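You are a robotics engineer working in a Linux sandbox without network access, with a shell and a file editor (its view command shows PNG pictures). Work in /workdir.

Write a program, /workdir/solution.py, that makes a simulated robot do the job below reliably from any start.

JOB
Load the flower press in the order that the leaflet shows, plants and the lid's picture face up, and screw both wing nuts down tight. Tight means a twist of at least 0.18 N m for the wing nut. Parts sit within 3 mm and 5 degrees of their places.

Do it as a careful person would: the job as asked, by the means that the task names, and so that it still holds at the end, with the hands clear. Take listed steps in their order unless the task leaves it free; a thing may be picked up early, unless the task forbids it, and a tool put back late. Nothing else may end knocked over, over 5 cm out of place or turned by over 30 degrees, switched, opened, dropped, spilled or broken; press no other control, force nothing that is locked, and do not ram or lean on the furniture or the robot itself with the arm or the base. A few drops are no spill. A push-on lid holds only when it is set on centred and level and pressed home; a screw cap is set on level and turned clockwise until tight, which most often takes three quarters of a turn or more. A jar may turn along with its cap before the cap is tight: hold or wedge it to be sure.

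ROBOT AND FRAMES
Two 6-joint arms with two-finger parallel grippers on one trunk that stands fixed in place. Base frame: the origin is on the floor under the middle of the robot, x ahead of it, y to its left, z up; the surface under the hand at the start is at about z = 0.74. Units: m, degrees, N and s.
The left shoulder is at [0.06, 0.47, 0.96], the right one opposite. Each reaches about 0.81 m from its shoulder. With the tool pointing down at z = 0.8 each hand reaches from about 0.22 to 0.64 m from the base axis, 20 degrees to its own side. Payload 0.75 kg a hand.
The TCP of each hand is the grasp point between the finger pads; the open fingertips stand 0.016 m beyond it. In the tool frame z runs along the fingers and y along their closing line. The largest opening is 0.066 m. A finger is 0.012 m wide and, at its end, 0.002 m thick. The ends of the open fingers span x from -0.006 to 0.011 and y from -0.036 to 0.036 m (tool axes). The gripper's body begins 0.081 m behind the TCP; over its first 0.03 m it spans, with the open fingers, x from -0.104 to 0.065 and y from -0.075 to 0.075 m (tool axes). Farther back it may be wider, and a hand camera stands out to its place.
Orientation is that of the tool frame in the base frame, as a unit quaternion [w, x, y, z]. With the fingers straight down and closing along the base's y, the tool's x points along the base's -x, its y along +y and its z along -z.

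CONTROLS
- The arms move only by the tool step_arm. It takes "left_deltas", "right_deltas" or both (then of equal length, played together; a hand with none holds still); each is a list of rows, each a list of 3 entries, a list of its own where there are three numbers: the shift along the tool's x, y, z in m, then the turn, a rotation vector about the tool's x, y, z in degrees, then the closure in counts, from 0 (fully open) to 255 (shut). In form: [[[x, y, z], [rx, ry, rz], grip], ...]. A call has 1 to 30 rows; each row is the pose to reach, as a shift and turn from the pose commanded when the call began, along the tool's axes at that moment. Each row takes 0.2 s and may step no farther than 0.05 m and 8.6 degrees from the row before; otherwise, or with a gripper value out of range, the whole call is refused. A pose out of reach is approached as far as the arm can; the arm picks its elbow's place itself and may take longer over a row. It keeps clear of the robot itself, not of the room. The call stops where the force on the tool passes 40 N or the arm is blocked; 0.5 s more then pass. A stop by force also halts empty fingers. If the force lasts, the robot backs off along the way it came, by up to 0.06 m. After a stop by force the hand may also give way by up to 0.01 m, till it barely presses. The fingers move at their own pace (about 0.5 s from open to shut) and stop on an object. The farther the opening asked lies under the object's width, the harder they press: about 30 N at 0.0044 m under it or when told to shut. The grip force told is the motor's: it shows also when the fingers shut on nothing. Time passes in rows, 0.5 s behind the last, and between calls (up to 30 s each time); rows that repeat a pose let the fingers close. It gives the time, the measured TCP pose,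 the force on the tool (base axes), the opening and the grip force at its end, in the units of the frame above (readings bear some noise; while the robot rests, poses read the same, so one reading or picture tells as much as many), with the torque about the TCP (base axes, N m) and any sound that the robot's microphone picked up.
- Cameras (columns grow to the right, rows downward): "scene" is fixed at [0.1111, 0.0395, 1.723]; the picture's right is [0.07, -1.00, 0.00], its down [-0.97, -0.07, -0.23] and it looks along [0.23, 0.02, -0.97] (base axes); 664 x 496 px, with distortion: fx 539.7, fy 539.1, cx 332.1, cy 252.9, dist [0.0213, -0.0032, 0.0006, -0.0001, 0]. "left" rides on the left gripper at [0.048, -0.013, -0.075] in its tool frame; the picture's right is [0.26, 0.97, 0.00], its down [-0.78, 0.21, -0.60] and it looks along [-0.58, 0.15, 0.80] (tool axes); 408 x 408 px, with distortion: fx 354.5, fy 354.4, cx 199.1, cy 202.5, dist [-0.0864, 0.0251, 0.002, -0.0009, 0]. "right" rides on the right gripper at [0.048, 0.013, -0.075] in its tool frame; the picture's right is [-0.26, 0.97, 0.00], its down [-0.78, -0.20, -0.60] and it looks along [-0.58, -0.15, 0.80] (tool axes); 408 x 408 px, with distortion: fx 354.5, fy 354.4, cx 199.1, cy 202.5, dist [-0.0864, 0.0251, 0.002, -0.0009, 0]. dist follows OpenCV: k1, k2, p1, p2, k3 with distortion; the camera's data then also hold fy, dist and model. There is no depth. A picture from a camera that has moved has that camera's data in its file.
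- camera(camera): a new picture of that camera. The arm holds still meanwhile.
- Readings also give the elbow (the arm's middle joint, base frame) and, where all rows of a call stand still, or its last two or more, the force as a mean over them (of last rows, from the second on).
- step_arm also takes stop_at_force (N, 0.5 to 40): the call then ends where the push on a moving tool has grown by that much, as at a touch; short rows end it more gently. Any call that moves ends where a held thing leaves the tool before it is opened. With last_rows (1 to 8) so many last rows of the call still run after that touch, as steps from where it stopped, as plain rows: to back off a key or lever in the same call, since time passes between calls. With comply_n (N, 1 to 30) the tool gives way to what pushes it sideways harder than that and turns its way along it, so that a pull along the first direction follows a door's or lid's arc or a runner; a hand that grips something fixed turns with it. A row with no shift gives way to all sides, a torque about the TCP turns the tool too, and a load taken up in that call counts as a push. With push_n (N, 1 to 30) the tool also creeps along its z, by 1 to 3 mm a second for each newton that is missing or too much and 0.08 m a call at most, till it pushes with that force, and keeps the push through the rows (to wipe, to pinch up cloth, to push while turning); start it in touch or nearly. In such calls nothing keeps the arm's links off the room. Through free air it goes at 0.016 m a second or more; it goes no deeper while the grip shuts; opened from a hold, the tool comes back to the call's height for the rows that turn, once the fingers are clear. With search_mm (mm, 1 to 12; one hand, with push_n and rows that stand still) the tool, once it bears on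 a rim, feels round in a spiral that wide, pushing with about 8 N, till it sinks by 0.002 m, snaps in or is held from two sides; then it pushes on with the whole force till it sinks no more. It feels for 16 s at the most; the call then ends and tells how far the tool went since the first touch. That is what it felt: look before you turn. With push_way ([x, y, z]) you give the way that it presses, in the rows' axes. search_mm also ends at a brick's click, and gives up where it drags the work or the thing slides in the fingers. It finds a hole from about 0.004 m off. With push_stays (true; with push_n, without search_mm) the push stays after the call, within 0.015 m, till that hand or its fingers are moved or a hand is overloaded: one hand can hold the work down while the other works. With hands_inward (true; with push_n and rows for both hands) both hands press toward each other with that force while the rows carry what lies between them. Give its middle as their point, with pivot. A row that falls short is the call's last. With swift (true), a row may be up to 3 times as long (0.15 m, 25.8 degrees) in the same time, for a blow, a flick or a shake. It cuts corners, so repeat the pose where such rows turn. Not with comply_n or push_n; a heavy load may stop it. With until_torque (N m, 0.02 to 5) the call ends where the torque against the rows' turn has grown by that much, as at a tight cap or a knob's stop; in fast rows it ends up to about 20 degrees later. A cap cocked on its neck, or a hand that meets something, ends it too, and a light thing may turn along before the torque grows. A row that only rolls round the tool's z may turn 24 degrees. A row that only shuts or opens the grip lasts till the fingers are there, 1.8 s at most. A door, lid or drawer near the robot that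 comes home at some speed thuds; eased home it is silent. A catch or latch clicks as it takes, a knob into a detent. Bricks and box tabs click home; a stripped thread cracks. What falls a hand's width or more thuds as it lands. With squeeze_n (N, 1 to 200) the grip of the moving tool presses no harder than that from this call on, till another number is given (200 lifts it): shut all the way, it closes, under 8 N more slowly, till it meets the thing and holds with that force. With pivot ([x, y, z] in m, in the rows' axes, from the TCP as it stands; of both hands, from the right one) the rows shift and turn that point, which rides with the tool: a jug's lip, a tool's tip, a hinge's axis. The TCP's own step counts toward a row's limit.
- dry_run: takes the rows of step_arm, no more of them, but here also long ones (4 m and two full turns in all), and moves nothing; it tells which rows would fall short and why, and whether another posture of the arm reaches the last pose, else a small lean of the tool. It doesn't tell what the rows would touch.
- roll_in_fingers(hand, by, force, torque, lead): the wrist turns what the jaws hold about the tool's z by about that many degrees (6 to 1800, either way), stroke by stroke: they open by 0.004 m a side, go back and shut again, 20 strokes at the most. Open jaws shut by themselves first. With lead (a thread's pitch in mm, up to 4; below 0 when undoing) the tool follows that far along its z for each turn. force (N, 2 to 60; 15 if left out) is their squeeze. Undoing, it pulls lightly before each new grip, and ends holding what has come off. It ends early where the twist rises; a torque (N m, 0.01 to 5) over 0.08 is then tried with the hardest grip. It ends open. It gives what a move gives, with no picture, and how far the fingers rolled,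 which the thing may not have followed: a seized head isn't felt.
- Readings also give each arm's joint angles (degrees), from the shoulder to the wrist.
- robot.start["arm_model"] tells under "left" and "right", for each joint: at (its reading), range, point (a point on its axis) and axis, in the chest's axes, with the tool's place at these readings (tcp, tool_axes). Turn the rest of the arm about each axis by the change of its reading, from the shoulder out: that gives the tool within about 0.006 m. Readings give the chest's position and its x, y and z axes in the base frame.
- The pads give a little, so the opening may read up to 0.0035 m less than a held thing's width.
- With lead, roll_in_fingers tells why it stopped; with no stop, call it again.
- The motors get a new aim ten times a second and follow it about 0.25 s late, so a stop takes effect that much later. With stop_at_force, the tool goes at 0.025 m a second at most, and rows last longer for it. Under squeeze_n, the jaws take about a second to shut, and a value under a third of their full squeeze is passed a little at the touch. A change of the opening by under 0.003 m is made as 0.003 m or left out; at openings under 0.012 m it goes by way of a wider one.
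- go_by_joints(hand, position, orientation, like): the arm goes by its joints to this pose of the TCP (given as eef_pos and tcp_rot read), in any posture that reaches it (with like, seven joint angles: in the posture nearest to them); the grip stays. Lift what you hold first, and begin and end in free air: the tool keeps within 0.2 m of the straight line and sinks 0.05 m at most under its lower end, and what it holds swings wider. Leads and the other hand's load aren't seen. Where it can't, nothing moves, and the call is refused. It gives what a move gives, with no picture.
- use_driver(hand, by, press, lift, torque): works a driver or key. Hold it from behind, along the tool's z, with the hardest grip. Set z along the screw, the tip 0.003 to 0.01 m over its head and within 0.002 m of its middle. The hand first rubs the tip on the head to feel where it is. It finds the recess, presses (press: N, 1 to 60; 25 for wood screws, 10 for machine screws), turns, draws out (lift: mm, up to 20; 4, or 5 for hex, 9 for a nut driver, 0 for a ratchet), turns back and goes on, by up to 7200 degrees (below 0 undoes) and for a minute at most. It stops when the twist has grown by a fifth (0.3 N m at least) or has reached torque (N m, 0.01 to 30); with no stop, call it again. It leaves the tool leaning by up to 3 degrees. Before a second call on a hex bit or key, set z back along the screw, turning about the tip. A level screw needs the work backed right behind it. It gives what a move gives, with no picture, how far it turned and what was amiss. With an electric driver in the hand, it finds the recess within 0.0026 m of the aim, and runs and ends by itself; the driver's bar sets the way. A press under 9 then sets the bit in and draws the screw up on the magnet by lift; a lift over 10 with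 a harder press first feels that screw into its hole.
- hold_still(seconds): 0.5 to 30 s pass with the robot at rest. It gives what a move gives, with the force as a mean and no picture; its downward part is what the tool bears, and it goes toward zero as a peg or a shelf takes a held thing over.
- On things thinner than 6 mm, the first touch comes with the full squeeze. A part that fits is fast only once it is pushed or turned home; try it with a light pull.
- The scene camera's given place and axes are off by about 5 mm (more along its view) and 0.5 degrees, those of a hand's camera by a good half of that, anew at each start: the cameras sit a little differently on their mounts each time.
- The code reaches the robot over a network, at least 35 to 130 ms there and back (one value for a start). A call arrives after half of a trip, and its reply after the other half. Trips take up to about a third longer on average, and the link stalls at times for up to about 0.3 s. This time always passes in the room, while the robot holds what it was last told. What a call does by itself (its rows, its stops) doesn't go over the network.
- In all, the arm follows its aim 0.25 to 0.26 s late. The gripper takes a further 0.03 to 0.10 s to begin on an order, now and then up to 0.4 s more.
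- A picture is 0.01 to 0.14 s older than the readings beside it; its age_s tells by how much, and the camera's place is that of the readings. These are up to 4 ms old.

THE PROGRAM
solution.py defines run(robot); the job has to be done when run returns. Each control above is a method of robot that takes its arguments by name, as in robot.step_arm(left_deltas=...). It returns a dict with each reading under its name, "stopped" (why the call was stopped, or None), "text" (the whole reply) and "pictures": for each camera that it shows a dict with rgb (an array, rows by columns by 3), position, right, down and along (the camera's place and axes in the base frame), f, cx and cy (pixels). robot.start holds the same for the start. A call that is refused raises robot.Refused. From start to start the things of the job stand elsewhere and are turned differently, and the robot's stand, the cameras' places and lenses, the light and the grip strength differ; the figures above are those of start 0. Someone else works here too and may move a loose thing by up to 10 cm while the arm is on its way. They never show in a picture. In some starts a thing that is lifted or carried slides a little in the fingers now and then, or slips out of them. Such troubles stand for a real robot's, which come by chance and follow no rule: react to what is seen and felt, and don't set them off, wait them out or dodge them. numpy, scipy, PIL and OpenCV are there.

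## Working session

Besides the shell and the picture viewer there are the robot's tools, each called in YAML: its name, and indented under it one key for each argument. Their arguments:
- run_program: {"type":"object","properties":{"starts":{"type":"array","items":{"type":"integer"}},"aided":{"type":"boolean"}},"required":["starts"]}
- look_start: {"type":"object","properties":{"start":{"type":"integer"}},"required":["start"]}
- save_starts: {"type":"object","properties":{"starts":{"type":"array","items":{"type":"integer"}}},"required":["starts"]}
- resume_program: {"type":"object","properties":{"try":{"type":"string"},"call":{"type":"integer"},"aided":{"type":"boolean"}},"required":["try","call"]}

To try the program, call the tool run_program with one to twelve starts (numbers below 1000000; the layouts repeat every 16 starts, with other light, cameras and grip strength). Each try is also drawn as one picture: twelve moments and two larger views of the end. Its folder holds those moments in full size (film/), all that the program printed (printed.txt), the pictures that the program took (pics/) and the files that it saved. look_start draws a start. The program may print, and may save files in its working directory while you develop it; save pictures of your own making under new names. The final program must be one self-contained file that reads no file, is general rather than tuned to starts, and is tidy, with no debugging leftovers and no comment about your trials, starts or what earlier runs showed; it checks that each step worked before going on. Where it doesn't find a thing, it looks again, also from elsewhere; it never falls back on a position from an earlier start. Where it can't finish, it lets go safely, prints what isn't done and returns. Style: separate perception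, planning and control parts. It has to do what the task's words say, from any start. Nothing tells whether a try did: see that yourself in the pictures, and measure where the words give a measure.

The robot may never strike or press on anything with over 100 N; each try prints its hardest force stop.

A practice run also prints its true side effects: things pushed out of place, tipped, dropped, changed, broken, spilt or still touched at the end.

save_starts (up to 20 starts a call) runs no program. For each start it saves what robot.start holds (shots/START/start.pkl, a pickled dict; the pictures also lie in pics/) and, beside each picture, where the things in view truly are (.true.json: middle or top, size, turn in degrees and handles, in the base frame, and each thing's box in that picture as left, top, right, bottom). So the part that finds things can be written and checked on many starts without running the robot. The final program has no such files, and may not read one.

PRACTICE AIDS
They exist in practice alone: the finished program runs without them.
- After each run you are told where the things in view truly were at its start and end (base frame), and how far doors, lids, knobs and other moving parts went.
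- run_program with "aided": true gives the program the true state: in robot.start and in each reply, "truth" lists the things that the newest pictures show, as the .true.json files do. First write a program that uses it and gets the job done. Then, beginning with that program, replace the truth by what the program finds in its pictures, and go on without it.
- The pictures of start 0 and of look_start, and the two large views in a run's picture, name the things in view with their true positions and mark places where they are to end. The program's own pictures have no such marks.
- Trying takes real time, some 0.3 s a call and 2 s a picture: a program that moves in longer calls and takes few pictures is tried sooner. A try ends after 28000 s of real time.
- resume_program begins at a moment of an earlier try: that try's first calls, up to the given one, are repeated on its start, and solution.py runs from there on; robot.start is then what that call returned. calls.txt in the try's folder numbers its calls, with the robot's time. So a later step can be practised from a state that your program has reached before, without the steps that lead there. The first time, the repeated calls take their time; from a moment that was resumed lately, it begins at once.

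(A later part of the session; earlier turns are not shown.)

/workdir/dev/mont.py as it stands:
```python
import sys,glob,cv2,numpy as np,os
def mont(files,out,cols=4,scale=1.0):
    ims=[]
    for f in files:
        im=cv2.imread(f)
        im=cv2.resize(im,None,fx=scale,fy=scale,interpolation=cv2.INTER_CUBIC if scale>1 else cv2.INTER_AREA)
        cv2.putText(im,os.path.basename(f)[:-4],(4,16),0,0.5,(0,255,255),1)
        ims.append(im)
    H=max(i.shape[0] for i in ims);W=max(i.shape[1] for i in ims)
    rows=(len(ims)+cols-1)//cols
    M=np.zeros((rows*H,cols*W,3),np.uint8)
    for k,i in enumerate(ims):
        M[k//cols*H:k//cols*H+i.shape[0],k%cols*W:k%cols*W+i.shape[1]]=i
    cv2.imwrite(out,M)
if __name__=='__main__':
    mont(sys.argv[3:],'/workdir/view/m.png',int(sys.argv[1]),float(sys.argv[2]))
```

run_program:
  starts: [0,1,2,4,5,6,8,9,13,14,15,40]
  aided: true

```text
start 0: the program ran to its end; ended at 126 s after 53 calls; force stops 0; side effects: none; picture: runs/011_start0/film.png
truly, at the start (base frame, m): flower press base middle [0.455, 0.105, 0.769], turned -90.0 degrees; corrugated card middle [0.28, 0.22, 0.757], turned -89.0 degrees; pansy blotter middle [0.28, -0.01, 0.756], turned -91.0 degrees; corrugated card middle [0.368, 0.22, 0.757], turned -91.0 degrees; fern blotter middle [0.368, -0.01, 0.756], turned -89.0 degrees; corrugated card middle [0.54, 0.22, 0.757], turned -88.0 degrees; flower press lid middle [0.332, 0.013, 0.763], turned 58.0 degrees; wing nut middle [0.458, 0.309, 0.753], turned -91.0 degrees; wing nut middle [0.544, -0.11, 0.753], turned 91.0 degrees; flower press board middle [0.405, 0.105, 0.747], turned -90.0 degrees; flower press leaflet middle [0.69, 0.105, 0.873], turned -90.0 degrees
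truly, at the end (base frame, m): flower press base middle [0.455, 0.105, 0.769], turned -90.0 degrees; corrugated card middle [0.28, 0.22, 0.757], turned -89.0 degrees; pansy blotter middle [0.28, -0.01, 0.756], turned -91.0 degrees; corrugated card middle [0.368, 0.22, 0.757], turned -91.0 degrees; fern blotter middle [0.368, -0.01, 0.756], turned -89.0 degrees; corrugated card middle [0.54, 0.22, 0.757], turned -88.0 degrees; flower press lid middle [0.332, 0.013, 0.763], turned 58.0 degrees; wing nut middle [0.458, 0.309, 0.753], turned -91.0 degrees; wing nut middle [0.544, -0.11, 0.753], turned 91.0 degrees

start 1: the program ran to its end; ended at 112 s after 46 calls; force stops 0; side effects: none; picture: runs/011_start1/film.png
truly, at the start (base frame, m): flower press base middle [0.505, 0.155, 0.769], turned -90.0 degrees; corrugated card middle [0.33, 0.27, 0.757], turned -89.0 degrees; pansy blotter middle [0.33, 0.04, 0.756], turned -91.0 degrees; corrugated card middle [0.418, 0.27, 0.757], turned -91.0 degrees; fern blotter middle [0.418, 0.04, 0.756], turned -89.0 degrees; corrugated card middle [0.59, 0.27, 0.757], turned -89.0 degrees; flower press lid middle [0.59, 0.04, 0.761], turned -91.0 degrees; wing nut middle [0.429, 0.397, 0.747], turned -40.0 degrees; wing nut middle [0.495, 0.001, 0.753], turned -77.0 degrees; flower press board middle [0.455, 0.155, 0.747], turned -90.0 degrees; flower press leaflet middle [0.74, 0.155, 0.873], turned -90.0 degrees
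truly, at the end (base frame, m): flower press base middle [0.505, 0.155, 0.769], turned -90.0 degrees; corrugated card middle [0.33, 0.27, 0.757], turned -89.0 degrees; pansy blotter middle [0.33, 0.04, 0.756], turned -91.0 degrees; corrugated card middle [0.418, 0.27, 0.757], turned -91.0 degrees; fern blotter middle [0.418, 0.04, 0.756], turned -89.0 degrees; corrugated card middle [0.59, 0.27, 0.757], turned -89.0 degrees; flower press lid middle [0.59, 0.04, 0.761], turned -91.0 degrees; wing nut middle [0.429, 0.397, 0.747], turned -40.0 degrees; wing nut middle [0.495, 0.001, 0.753], turned -77.0 degrees

start 2: the program ran to its end; ended at 132 s after 58 calls; force stops 0; side effects: none; picture: runs/011_start2/film.png
truly, at the start (base frame, m): flower press base middle [0.505, 0.055, 0.769], turned -90.0 degrees; corrugated card middle [0.33, 0.17, 0.757], turned -89.0 degrees; pansy blotter middle [0.33, -0.06, 0.756], turned -91.0 degrees; corrugated card middle [0.418, 0.17, 0.757], turned -91.0 degrees; fern blotter middle [0.418, -0.06, 0.756], turned -89.0 degrees; corrugated card middle [0.59, 0.17, 0.757], turned -89.0 degrees; flower press lid middle [0.59, -0.06, 0.761], turned -91.0 degrees; wing nut middle [0.421, 0.308, 0.747], turned 55.0 degrees; wing nut middle [0.478, -0.185, 0.747], turned -142.0 degrees; flower press board middle [0.455, 0.055, 0.747], turned -90.0 degrees
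truly, at the end (base frame, m): flower press base middle [0.505, 0.055, 0.769], turned -90.0 degrees; corrugated card middle [0.33, 0.17, 0.757], turned -89.0 degrees; pansy blotter middle [0.33, -0.06, 0.756], turned -91.0 degrees; corrugated card middle [0.418, 0.17, 0.757], turned -91.0 degrees; fern blotter middle [0.418, -0.06, 0.756], turned -89.0 degrees; corrugated card middle [0.59, 0.17, 0.757], turned -89.0 degrees; flower press lid middle [0.59, -0.06, 0.761], turned -91.0 degrees; wing nut middle [0.421, 0.308, 0.747], turned 55.0 degrees; wing nut middle [0.478, -0.185, 0.747], turned -142.0 degrees

start 4: the program ran to its end; ended at 135 s after 60 calls; force stops 0; side effects: none; picture: runs/011_start4/film.png
truly, at the start (base frame, m): flower press base middle [0.555, 0.055, 0.769], turned -90.0 degrees; corrugated card middle [0.38, 0.17, 0.757], turned -89.0 degrees; pansy blotter middle [0.38, -0.06, 0.756], turned -91.0 degrees; corrugated card middle [0.468, 0.17, 0.757], turned -91.0 degrees; fern blotter middle [0.468, -0.06, 0.756], turned -89.0 degrees; corrugated card middle [0.64, 0.17, 0.757], turned -88.0 degrees; flower press lid middle [0.429, -0.068, 0.763], turned 93.0 degrees; wing nut middle [0.563, 0.256, 0.753], turned 86.0 degrees; wing nut middle [0.537, -0.142, 0.753], turned 125.0 degrees; flower press board middle [0.505, 0.055, 0.747], turned -90.0 degrees
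truly, at the end (base frame, m): flower press base middle [0.555, 0.055, 0.769], turned -90.0 degrees; corrugated card middle [0.38, 0.17, 0.757], turned -89.0 degrees; pansy blotter middle [0.38, -0.06, 0.756], turned -91.0 degrees; corrugated card middle [0.468, 0.17, 0.757], turned -91.0 degrees; fern blotter middle [0.468, -0.06, 0.756], turned -89.0 degrees; corrugated card middle [0.64, 0.17, 0.757], turned -88.0 degrees; flower press lid middle [0.429, -0.068, 0.763], turned 93.0 degrees; wing nut middle [0.563, 0.256, 0.753], turned 86.0 degrees; wing nut middle [0.537, -0.142, 0.753], turned 125.0 degrees

start 5: the program ran to its end; ended at 121 s after 49 calls; force stops 0; side effects: none; picture: runs/011_start5/film.png
truly, at the start (base frame, m): flower press base middle [0.455, 0.155, 0.769], turned -90.0 degrees; corrugated card middle [0.28, 0.27, 0.757], turned -89.0 degrees; pansy blotter middle [0.28, 0.04, 0.756], turned -91.0 degrees; corrugated card middle [0.368, 0.27, 0.757], turned -92.0 degrees; fern blotter middle [0.368, 0.039, 0.766], turned -89.0 degrees; corrugated card middle [0.54, 0.27, 0.757], turned -89.0 degrees; flower press lid middle [0.369, -0.03, 0.761], turned 93.0 degrees; wing nut middle [0.457, 0.373, 0.753], turned 48.0 degrees; wing nut middle [0.459, -0.091, 0.747], turned 128.0 degrees; flower press board middle [0.405, 0.155, 0.747], turned -90.0 degrees; flower press leaflet middle [0.69, 0.155, 0.873], turned -90.0 degrees
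truly, at the end (base frame, m): flower press base middle [0.455, 0.155, 0.769], turned -90.0 degrees; corrugated card middle [0.28, 0.27, 0.757], turned -89.0 degrees; pansy blotter middle [0.28, 0.04, 0.756], turned -91.0 degrees; corrugated card middle [0.368, 0.27, 0.757], turned -92.0 degrees; fern blotter middle [0.368, 0.039, 0.766], turned -89.0 degrees; corrugated card middle [0.54, 0.27, 0.757], turned -89.0 degrees; flower press lid middle [0.369, -0.03, 0.761], turned 93.0 degrees; wing nut middle [0.457, 0.373, 0.753], turned 48.0 degrees; wing nut middle [0.459, -0.091, 0.747], turned 128.0 degrees; flower press board middle [0.405, 0.155, 0.747], turned -90.0 degrees

start 6: the program ran to its end; ended at 113 s after 46 calls; force stops 0; side effects: none; picture: runs/011_start6/film.png
truly, at the start (base frame, m): flower press base middle [0.505, 0.205, 0.769], turned -90.0 degrees; corrugated card middle [0.33, 0.32, 0.757], turned -89.0 degrees; pansy blotter middle [0.33, 0.09, 0.756], turned -91.0 degrees; corrugated card middle [0.418, 0.32, 0.757], turned -91.0 degrees; fern blotter middle [0.418, 0.09, 0.756], turned -89.0 degrees; corrugated card middle [0.59, 0.32, 0.757], turned -89.0 degrees; flower press lid middle [0.59, 0.09, 0.761], turned -91.0 degrees; wing nut middle [0.514, 0.338, 0.753], turned -130.0 degrees; wing nut middle [0.446, -0.043, 0.747], turned 105.0 degrees; flower press board middle [0.455, 0.205, 0.747], turned -90.0 degrees; flower press leaflet middle [0.74, 0.205, 0.873], turned -90.0 degrees
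truly, at the end (base frame, m): flower press base middle [0.505, 0.205, 0.769], turned -90.0 degrees; corrugated card middle [0.33, 0.32, 0.757], turned -89.0 degrees; pansy blotter middle [0.33, 0.09, 0.756], turned -91.0 degrees; corrugated card middle [0.418, 0.32, 0.757], turned -91.0 degrees; fern blotter middle [0.418, 0.09, 0.756], turned -89.0 degrees; corrugated card middle [0.59, 0.32, 0.757], turned -89.0 degrees; flower press lid middle [0.59, 0.09, 0.761], turned -91.0 degrees; wing nut middle [0.514, 0.338, 0.753], turned -130.0 degrees; wing nut middle [0.446, -0.043, 0.747], turned 105.0 degrees; flower press board middle [0.455, 0.205, 0.747], turned -90.0 degrees

start 8: the program ran to its end; ended at 134 s after 56 calls; force stops 0; side effects: none; picture: runs/011_start8/film.png
truly, at the start (base frame, m): flower press base middle [0.501, 0.112, 0.769], turned -90.0 degrees; corrugated card middle [0.327, 0.229, 0.757], turned -89.0 degrees; pansy blotter middle [0.325, -0.002, 0.765], turned -91.0 degrees; corrugated card middle [0.415, 0.228, 0.757], turned -92.0 degrees; fern blotter middle [0.414, -0.003, 0.765], turned -89.0 degrees; corrugated card middle [0.587, 0.227, 0.757], turned -89.0 degrees; flower press lid middle [0.372, -0.108, 0.756], turned 29.0 degrees; wing nut middle [0.473, 0.252, 0.753], turned 78.0 degrees; wing nut middle [0.509, -0.127, 0.747], turned -146.0 degrees; flower press board middle [0.451, 0.113, 0.747], turned -90.0 degrees
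truly, at the end (base frame, m): flower press base middle [0.501, 0.112, 0.769], turned -90.0 degrees; corrugated card middle [0.327, 0.229, 0.757], turned -89.0 degrees; pansy blotter middle [0.325, -0.002, 0.765], turned -91.0 degrees; corrugated card middle [0.415, 0.228, 0.757], turned -92.0 degrees; fern blotter middle [0.414, -0.003, 0.765], turned -89.0 degrees; corrugated card middle [0.587, 0.227, 0.757], turned -89.0 degrees; flower press lid middle [0.372, -0.108, 0.756], turned 29.0 degrees; wing nut middle [0.473, 0.252, 0.753], turned 78.0 degrees; wing nut middle [0.509, -0.127, 0.747], turned -146.0 degrees

start 9: the program ran to its end; ended at 137 s after 58 calls; force stops 0; side effects: none; picture: runs/011_start9/film.png
truly, at the start (base frame, m): flower press base middle [0.505, 0.055, 0.769], turned -90.0 degrees; corrugated card middle [0.33, 0.17, 0.757], turned -89.0 degrees; pansy blotter middle [0.33, -0.06, 0.756], turned -91.0 degrees; corrugated card middle [0.418, 0.17, 0.757], turned -91.0 degrees; fern blotter middle [0.418, -0.06, 0.756], turned -89.0 degrees; corrugated card middle [0.59, 0.17, 0.757], turned -89.0 degrees; flower press lid middle [0.59, -0.06, 0.761], turned -91.0 degrees; wing nut middle [0.506, 0.301, 0.748], turned -156.0 degrees; wing nut middle [0.477, -0.198, 0.747], turned -70.0 degrees; flower press board middle [0.455, 0.055, 0.747], turned -90.0 degrees; flower press leaflet middle [0.74, 0.055, 0.873], turned -90.0 degrees
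truly, at the end (base frame, m): flower press base middle [0.505, 0.055, 0.769], turned -90.0 degrees; corrugated card middle [0.33, 0.17, 0.757], turned -89.0 degrees; pansy blotter middle [0.33, -0.06, 0.756], turned -91.0 degrees; corrugated card middle [0.418, 0.17, 0.757], turned -91.0 degrees; fern blotter middle [0.418, -0.06, 0.756], turned -89.0 degrees; corrugated card middle [0.59, 0.17, 0.757], turned -89.0 degrees; flower press lid middle [0.59, -0.06, 0.761], turned -91.0 degrees; wing nut middle [0.506, 0.301, 0.748], turned -156.0 degrees; wing nut middle [0.477, -0.198, 0.747], turned -70.0 degrees

start 13: the program ran to its end; ended at 136 s after 58 calls; force stops 0; side effects: none; picture: runs/011_start13/film.png
truly, at the start (base frame, m): flower press base middle [0.505, 0.055, 0.769], turned -90.0 degrees; corrugated card middle [0.33, 0.17, 0.757], turned -89.0 degrees; pansy blotter middle [0.33, -0.062, 0.767], turned -91.0 degrees; corrugated card middle [0.418, 0.17, 0.757], turned -92.0 degrees; fern blotter middle [0.418, -0.06, 0.767], turned -89.0 degrees; corrugated card middle [0.59, 0.17, 0.757], turned -89.0 degrees; flower press lid middle [0.373, -0.149, 0.758], turned -168.0 degrees; wing nut middle [0.451, 0.318, 0.747], turned 171.0 degrees; wing nut middle [0.557, -0.21, 0.747], turned -164.0 degrees; flower press board middle [0.455, 0.055, 0.747], turned -90.0 degrees; flower press leaflet middle [0.74, 0.055, 0.873], turned -90.0 degrees
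truly, at the end (base frame, m): flower press base middle [0.505, 0.055, 0.769], turned -90.0 degrees; corrugated card middle [0.33, 0.17, 0.757], turned -89.0 degrees; pansy blotter middle [0.33, -0.062, 0.767], turned -91.0 degrees; corrugated card middle [0.418, 0.17, 0.757], turned -92.0 degrees; fern blotter middle [0.418, -0.06, 0.767], turned -89.0 degrees; corrugated card middle [0.59, 0.17, 0.757], turned -89.0 degrees; flower press lid middle [0.373, -0.149, 0.758], turned -168.0 degrees; wing nut middle [0.451, 0.318, 0.747], turned 171.0 degrees; wing nut middle [0.557, -0.21, 0.747], turned -164.0 degrees

start 14: the program ran to its end; ended at 118 s after 46 calls; force stops 0; side effects: none; picture: runs/011_start14/film.png
truly, at the start (base frame, m): flower press base middle [0.455, 0.205, 0.769], turned -90.0 degrees; corrugated card middle [0.28, 0.32, 0.757], turned -89.0 degrees; pansy blotter middle [0.28, 0.09, 0.756], turned -91.0 degrees; corrugated card middle [0.368, 0.32, 0.757], turned -91.0 degrees; fern blotter middle [0.368, 0.09, 0.756], turned -89.0 degrees; corrugated card middle [0.54, 0.32, 0.757], turned -89.0 degrees; flower press lid middle [0.451, -0.005, 0.752], turned 65.0 degrees; wing nut middle [0.461, 0.443, 0.752], turned 122.0 degrees; wing nut middle [0.344, -0.022, 0.753], turned -168.0 degrees; flower press board middle [0.405, 0.205, 0.747], turned -90.0 degrees; flower press leaflet middle [0.69, 0.205, 0.873], turned -90.0 degrees
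truly, at the end (base frame, m): flower press base middle [0.455, 0.205, 0.769], turned -90.0 degrees; corrugated card middle [0.28, 0.32, 0.757], turned -89.0 degrees; pansy blotter middle [0.28, 0.09, 0.756], turned -91.0 degrees; corrugated card middle [0.368, 0.32, 0.757], turned -91.0 degrees; fern blotter middle [0.368, 0.09, 0.756], turned -89.0 degrees; corrugated card middle [0.54, 0.32, 0.757], turned -89.0 degrees; flower press lid middle [0.451, -0.005, 0.752], turned 65.0 degrees; wing nut middle [0.461, 0.443, 0.752], turned 122.0 degrees; wing nut middle [0.344, -0.022, 0.753], turned -168.0 degrees; flower press board middle [0.405, 0.205, 0.747], turned -90.0 degrees

start 15: the program ran to its end; ended at 93 s after 37 calls; force stops 0; side effects: none; picture: runs/011_start15/film.png
truly, at the start (base frame, m): flower press base middle [0.555, 0.205, 0.769], turned -90.0 degrees; corrugated card middle [0.38, 0.32, 0.757], turned -89.0 degrees; pansy blotter middle [0.38, 0.09, 0.756], turned -91.0 degrees; corrugated card middle [0.468, 0.32, 0.757], turned -91.0 degrees; fern blotter middle [0.468, 0.09, 0.756], turned -89.0 degrees; corrugated card middle [0.64, 0.32, 0.757], turned -88.0 degrees; flower press lid middle [0.418, 0.103, 0.763], turned 179.0 degrees; wing nut middle [0.483, 0.45, 0.747], turned -69.0 degrees; wing nut middle [0.58, -0.034, 0.748], turned -161.0 degrees; flower press board middle [0.505, 0.205, 0.747], turned -90.0 degrees
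truly, at the end (base frame, m): flower press base middle [0.555, 0.205, 0.769], turned -90.0 degrees; corrugated card middle [0.38, 0.32, 0.757], turned -89.0 degrees; pansy blotter middle [0.38, 0.09, 0.756], turned -91.0 degrees; corrugated card middle [0.468, 0.32, 0.757], turned -91.0 degrees; fern blotter middle [0.468, 0.09, 0.756], turned -89.0 degrees; corrugated card middle [0.64, 0.32, 0.757], turned -88.0 degrees; flower press lid middle [0.418, 0.103, 0.763], turned 179.0 degrees; wing nut middle [0.483, 0.45, 0.747], turned -69.0 degrees; wing nut middle [0.58, -0.034, 0.748], turned -161.0 degrees

start 40: the program ran to its end; ended at 133 s after 57 calls; force stops 0; side effects: none; picture: runs/011_start40/film.png
truly, at the start (base frame, m): flower press base middle [0.501, 0.112, 0.769], turned -90.0 degrees; corrugated card middle [0.327, 0.229, 0.757], turned -89.0 degrees; pansy blotter middle [0.325, -0.002, 0.765], turned -91.0 degrees; corrugated card middle [0.415, 0.228, 0.757], turned -92.0 degrees; fern blotter middle [0.414, -0.003, 0.765], turned -89.0 degrees; corrugated card middle [0.587, 0.227, 0.757], turned -89.0 degrees; flower press lid middle [0.372, -0.108, 0.756], turned 29.0 degrees; wing nut middle [0.473, 0.252, 0.753], turned 78.0 degrees; wing nut middle [0.509, -0.127, 0.747], turned -146.0 degrees; flower press board middle [0.451, 0.113, 0.747], turned -90.0 degrees
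truly, at the end (base frame, m): flower press base middle [0.501, 0.112, 0.769], turned -90.0 degrees; corrugated card middle [0.327, 0.229, 0.757], turned -89.0 degrees; pansy blotter middle [0.325, -0.002, 0.765], turned -91.0 degrees; corrugated card middle [0.415, 0.228, 0.757], turned -92.0 degrees; fern blotter middle [0.414, -0.003, 0.765], turned -89.0 degrees; corrugated card middle [0.587, 0.227, 0.757], turned -89.0 degrees; flower press lid middle [0.372, -0.108, 0.756], turned 29.0 degrees; wing nut middle [0.473, 0.252, 0.753], turned 78.0 degrees; wing nut middle [0.509, -0.127, 0.747], turned -146.0 degrees
```

```bash
cd /workdir; ls runs/011_start0 runs/011_start0/pics | head -60 | tr '\n' ' '; python3 dev/mont.py 4 0.7 $(for s in 0 1 2 4 5 6 8 9 13 14 15 40; do ls runs/011_start$s/pics/*scene.png | sed -n 2p; done)
```

```text
runs/011_start0: calls.txt data.pkl film film.png pics printed.txt solution.py  runs/011_start0/pics: 000_left.json 000_left.png 000_right.json 000_right.png 000_scene.json 000_scene.png 007_scene.json 007_scene.png 008_left.json 008_left.png 010_left.json 010_left.png 013_left.json 013_left.png 016_left.json 016_left.png 018_left.json 018_left.png 022_left.json 022_left.png 024_left.json 024_left.png 028_left.json 028_left.png 032_left.json 032_left.png 035_left.json 035_left.png 041_right.json 041_right.png 045_right.json 045_right.png 048_right.json 048_right.png 050_right.json 050_right.png 053_right.json 053_right.png 057_right.json 057_right.png 059_right.json 059_right.png 063_right.json 063_right.png 066_right.json 066_right.png 
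```

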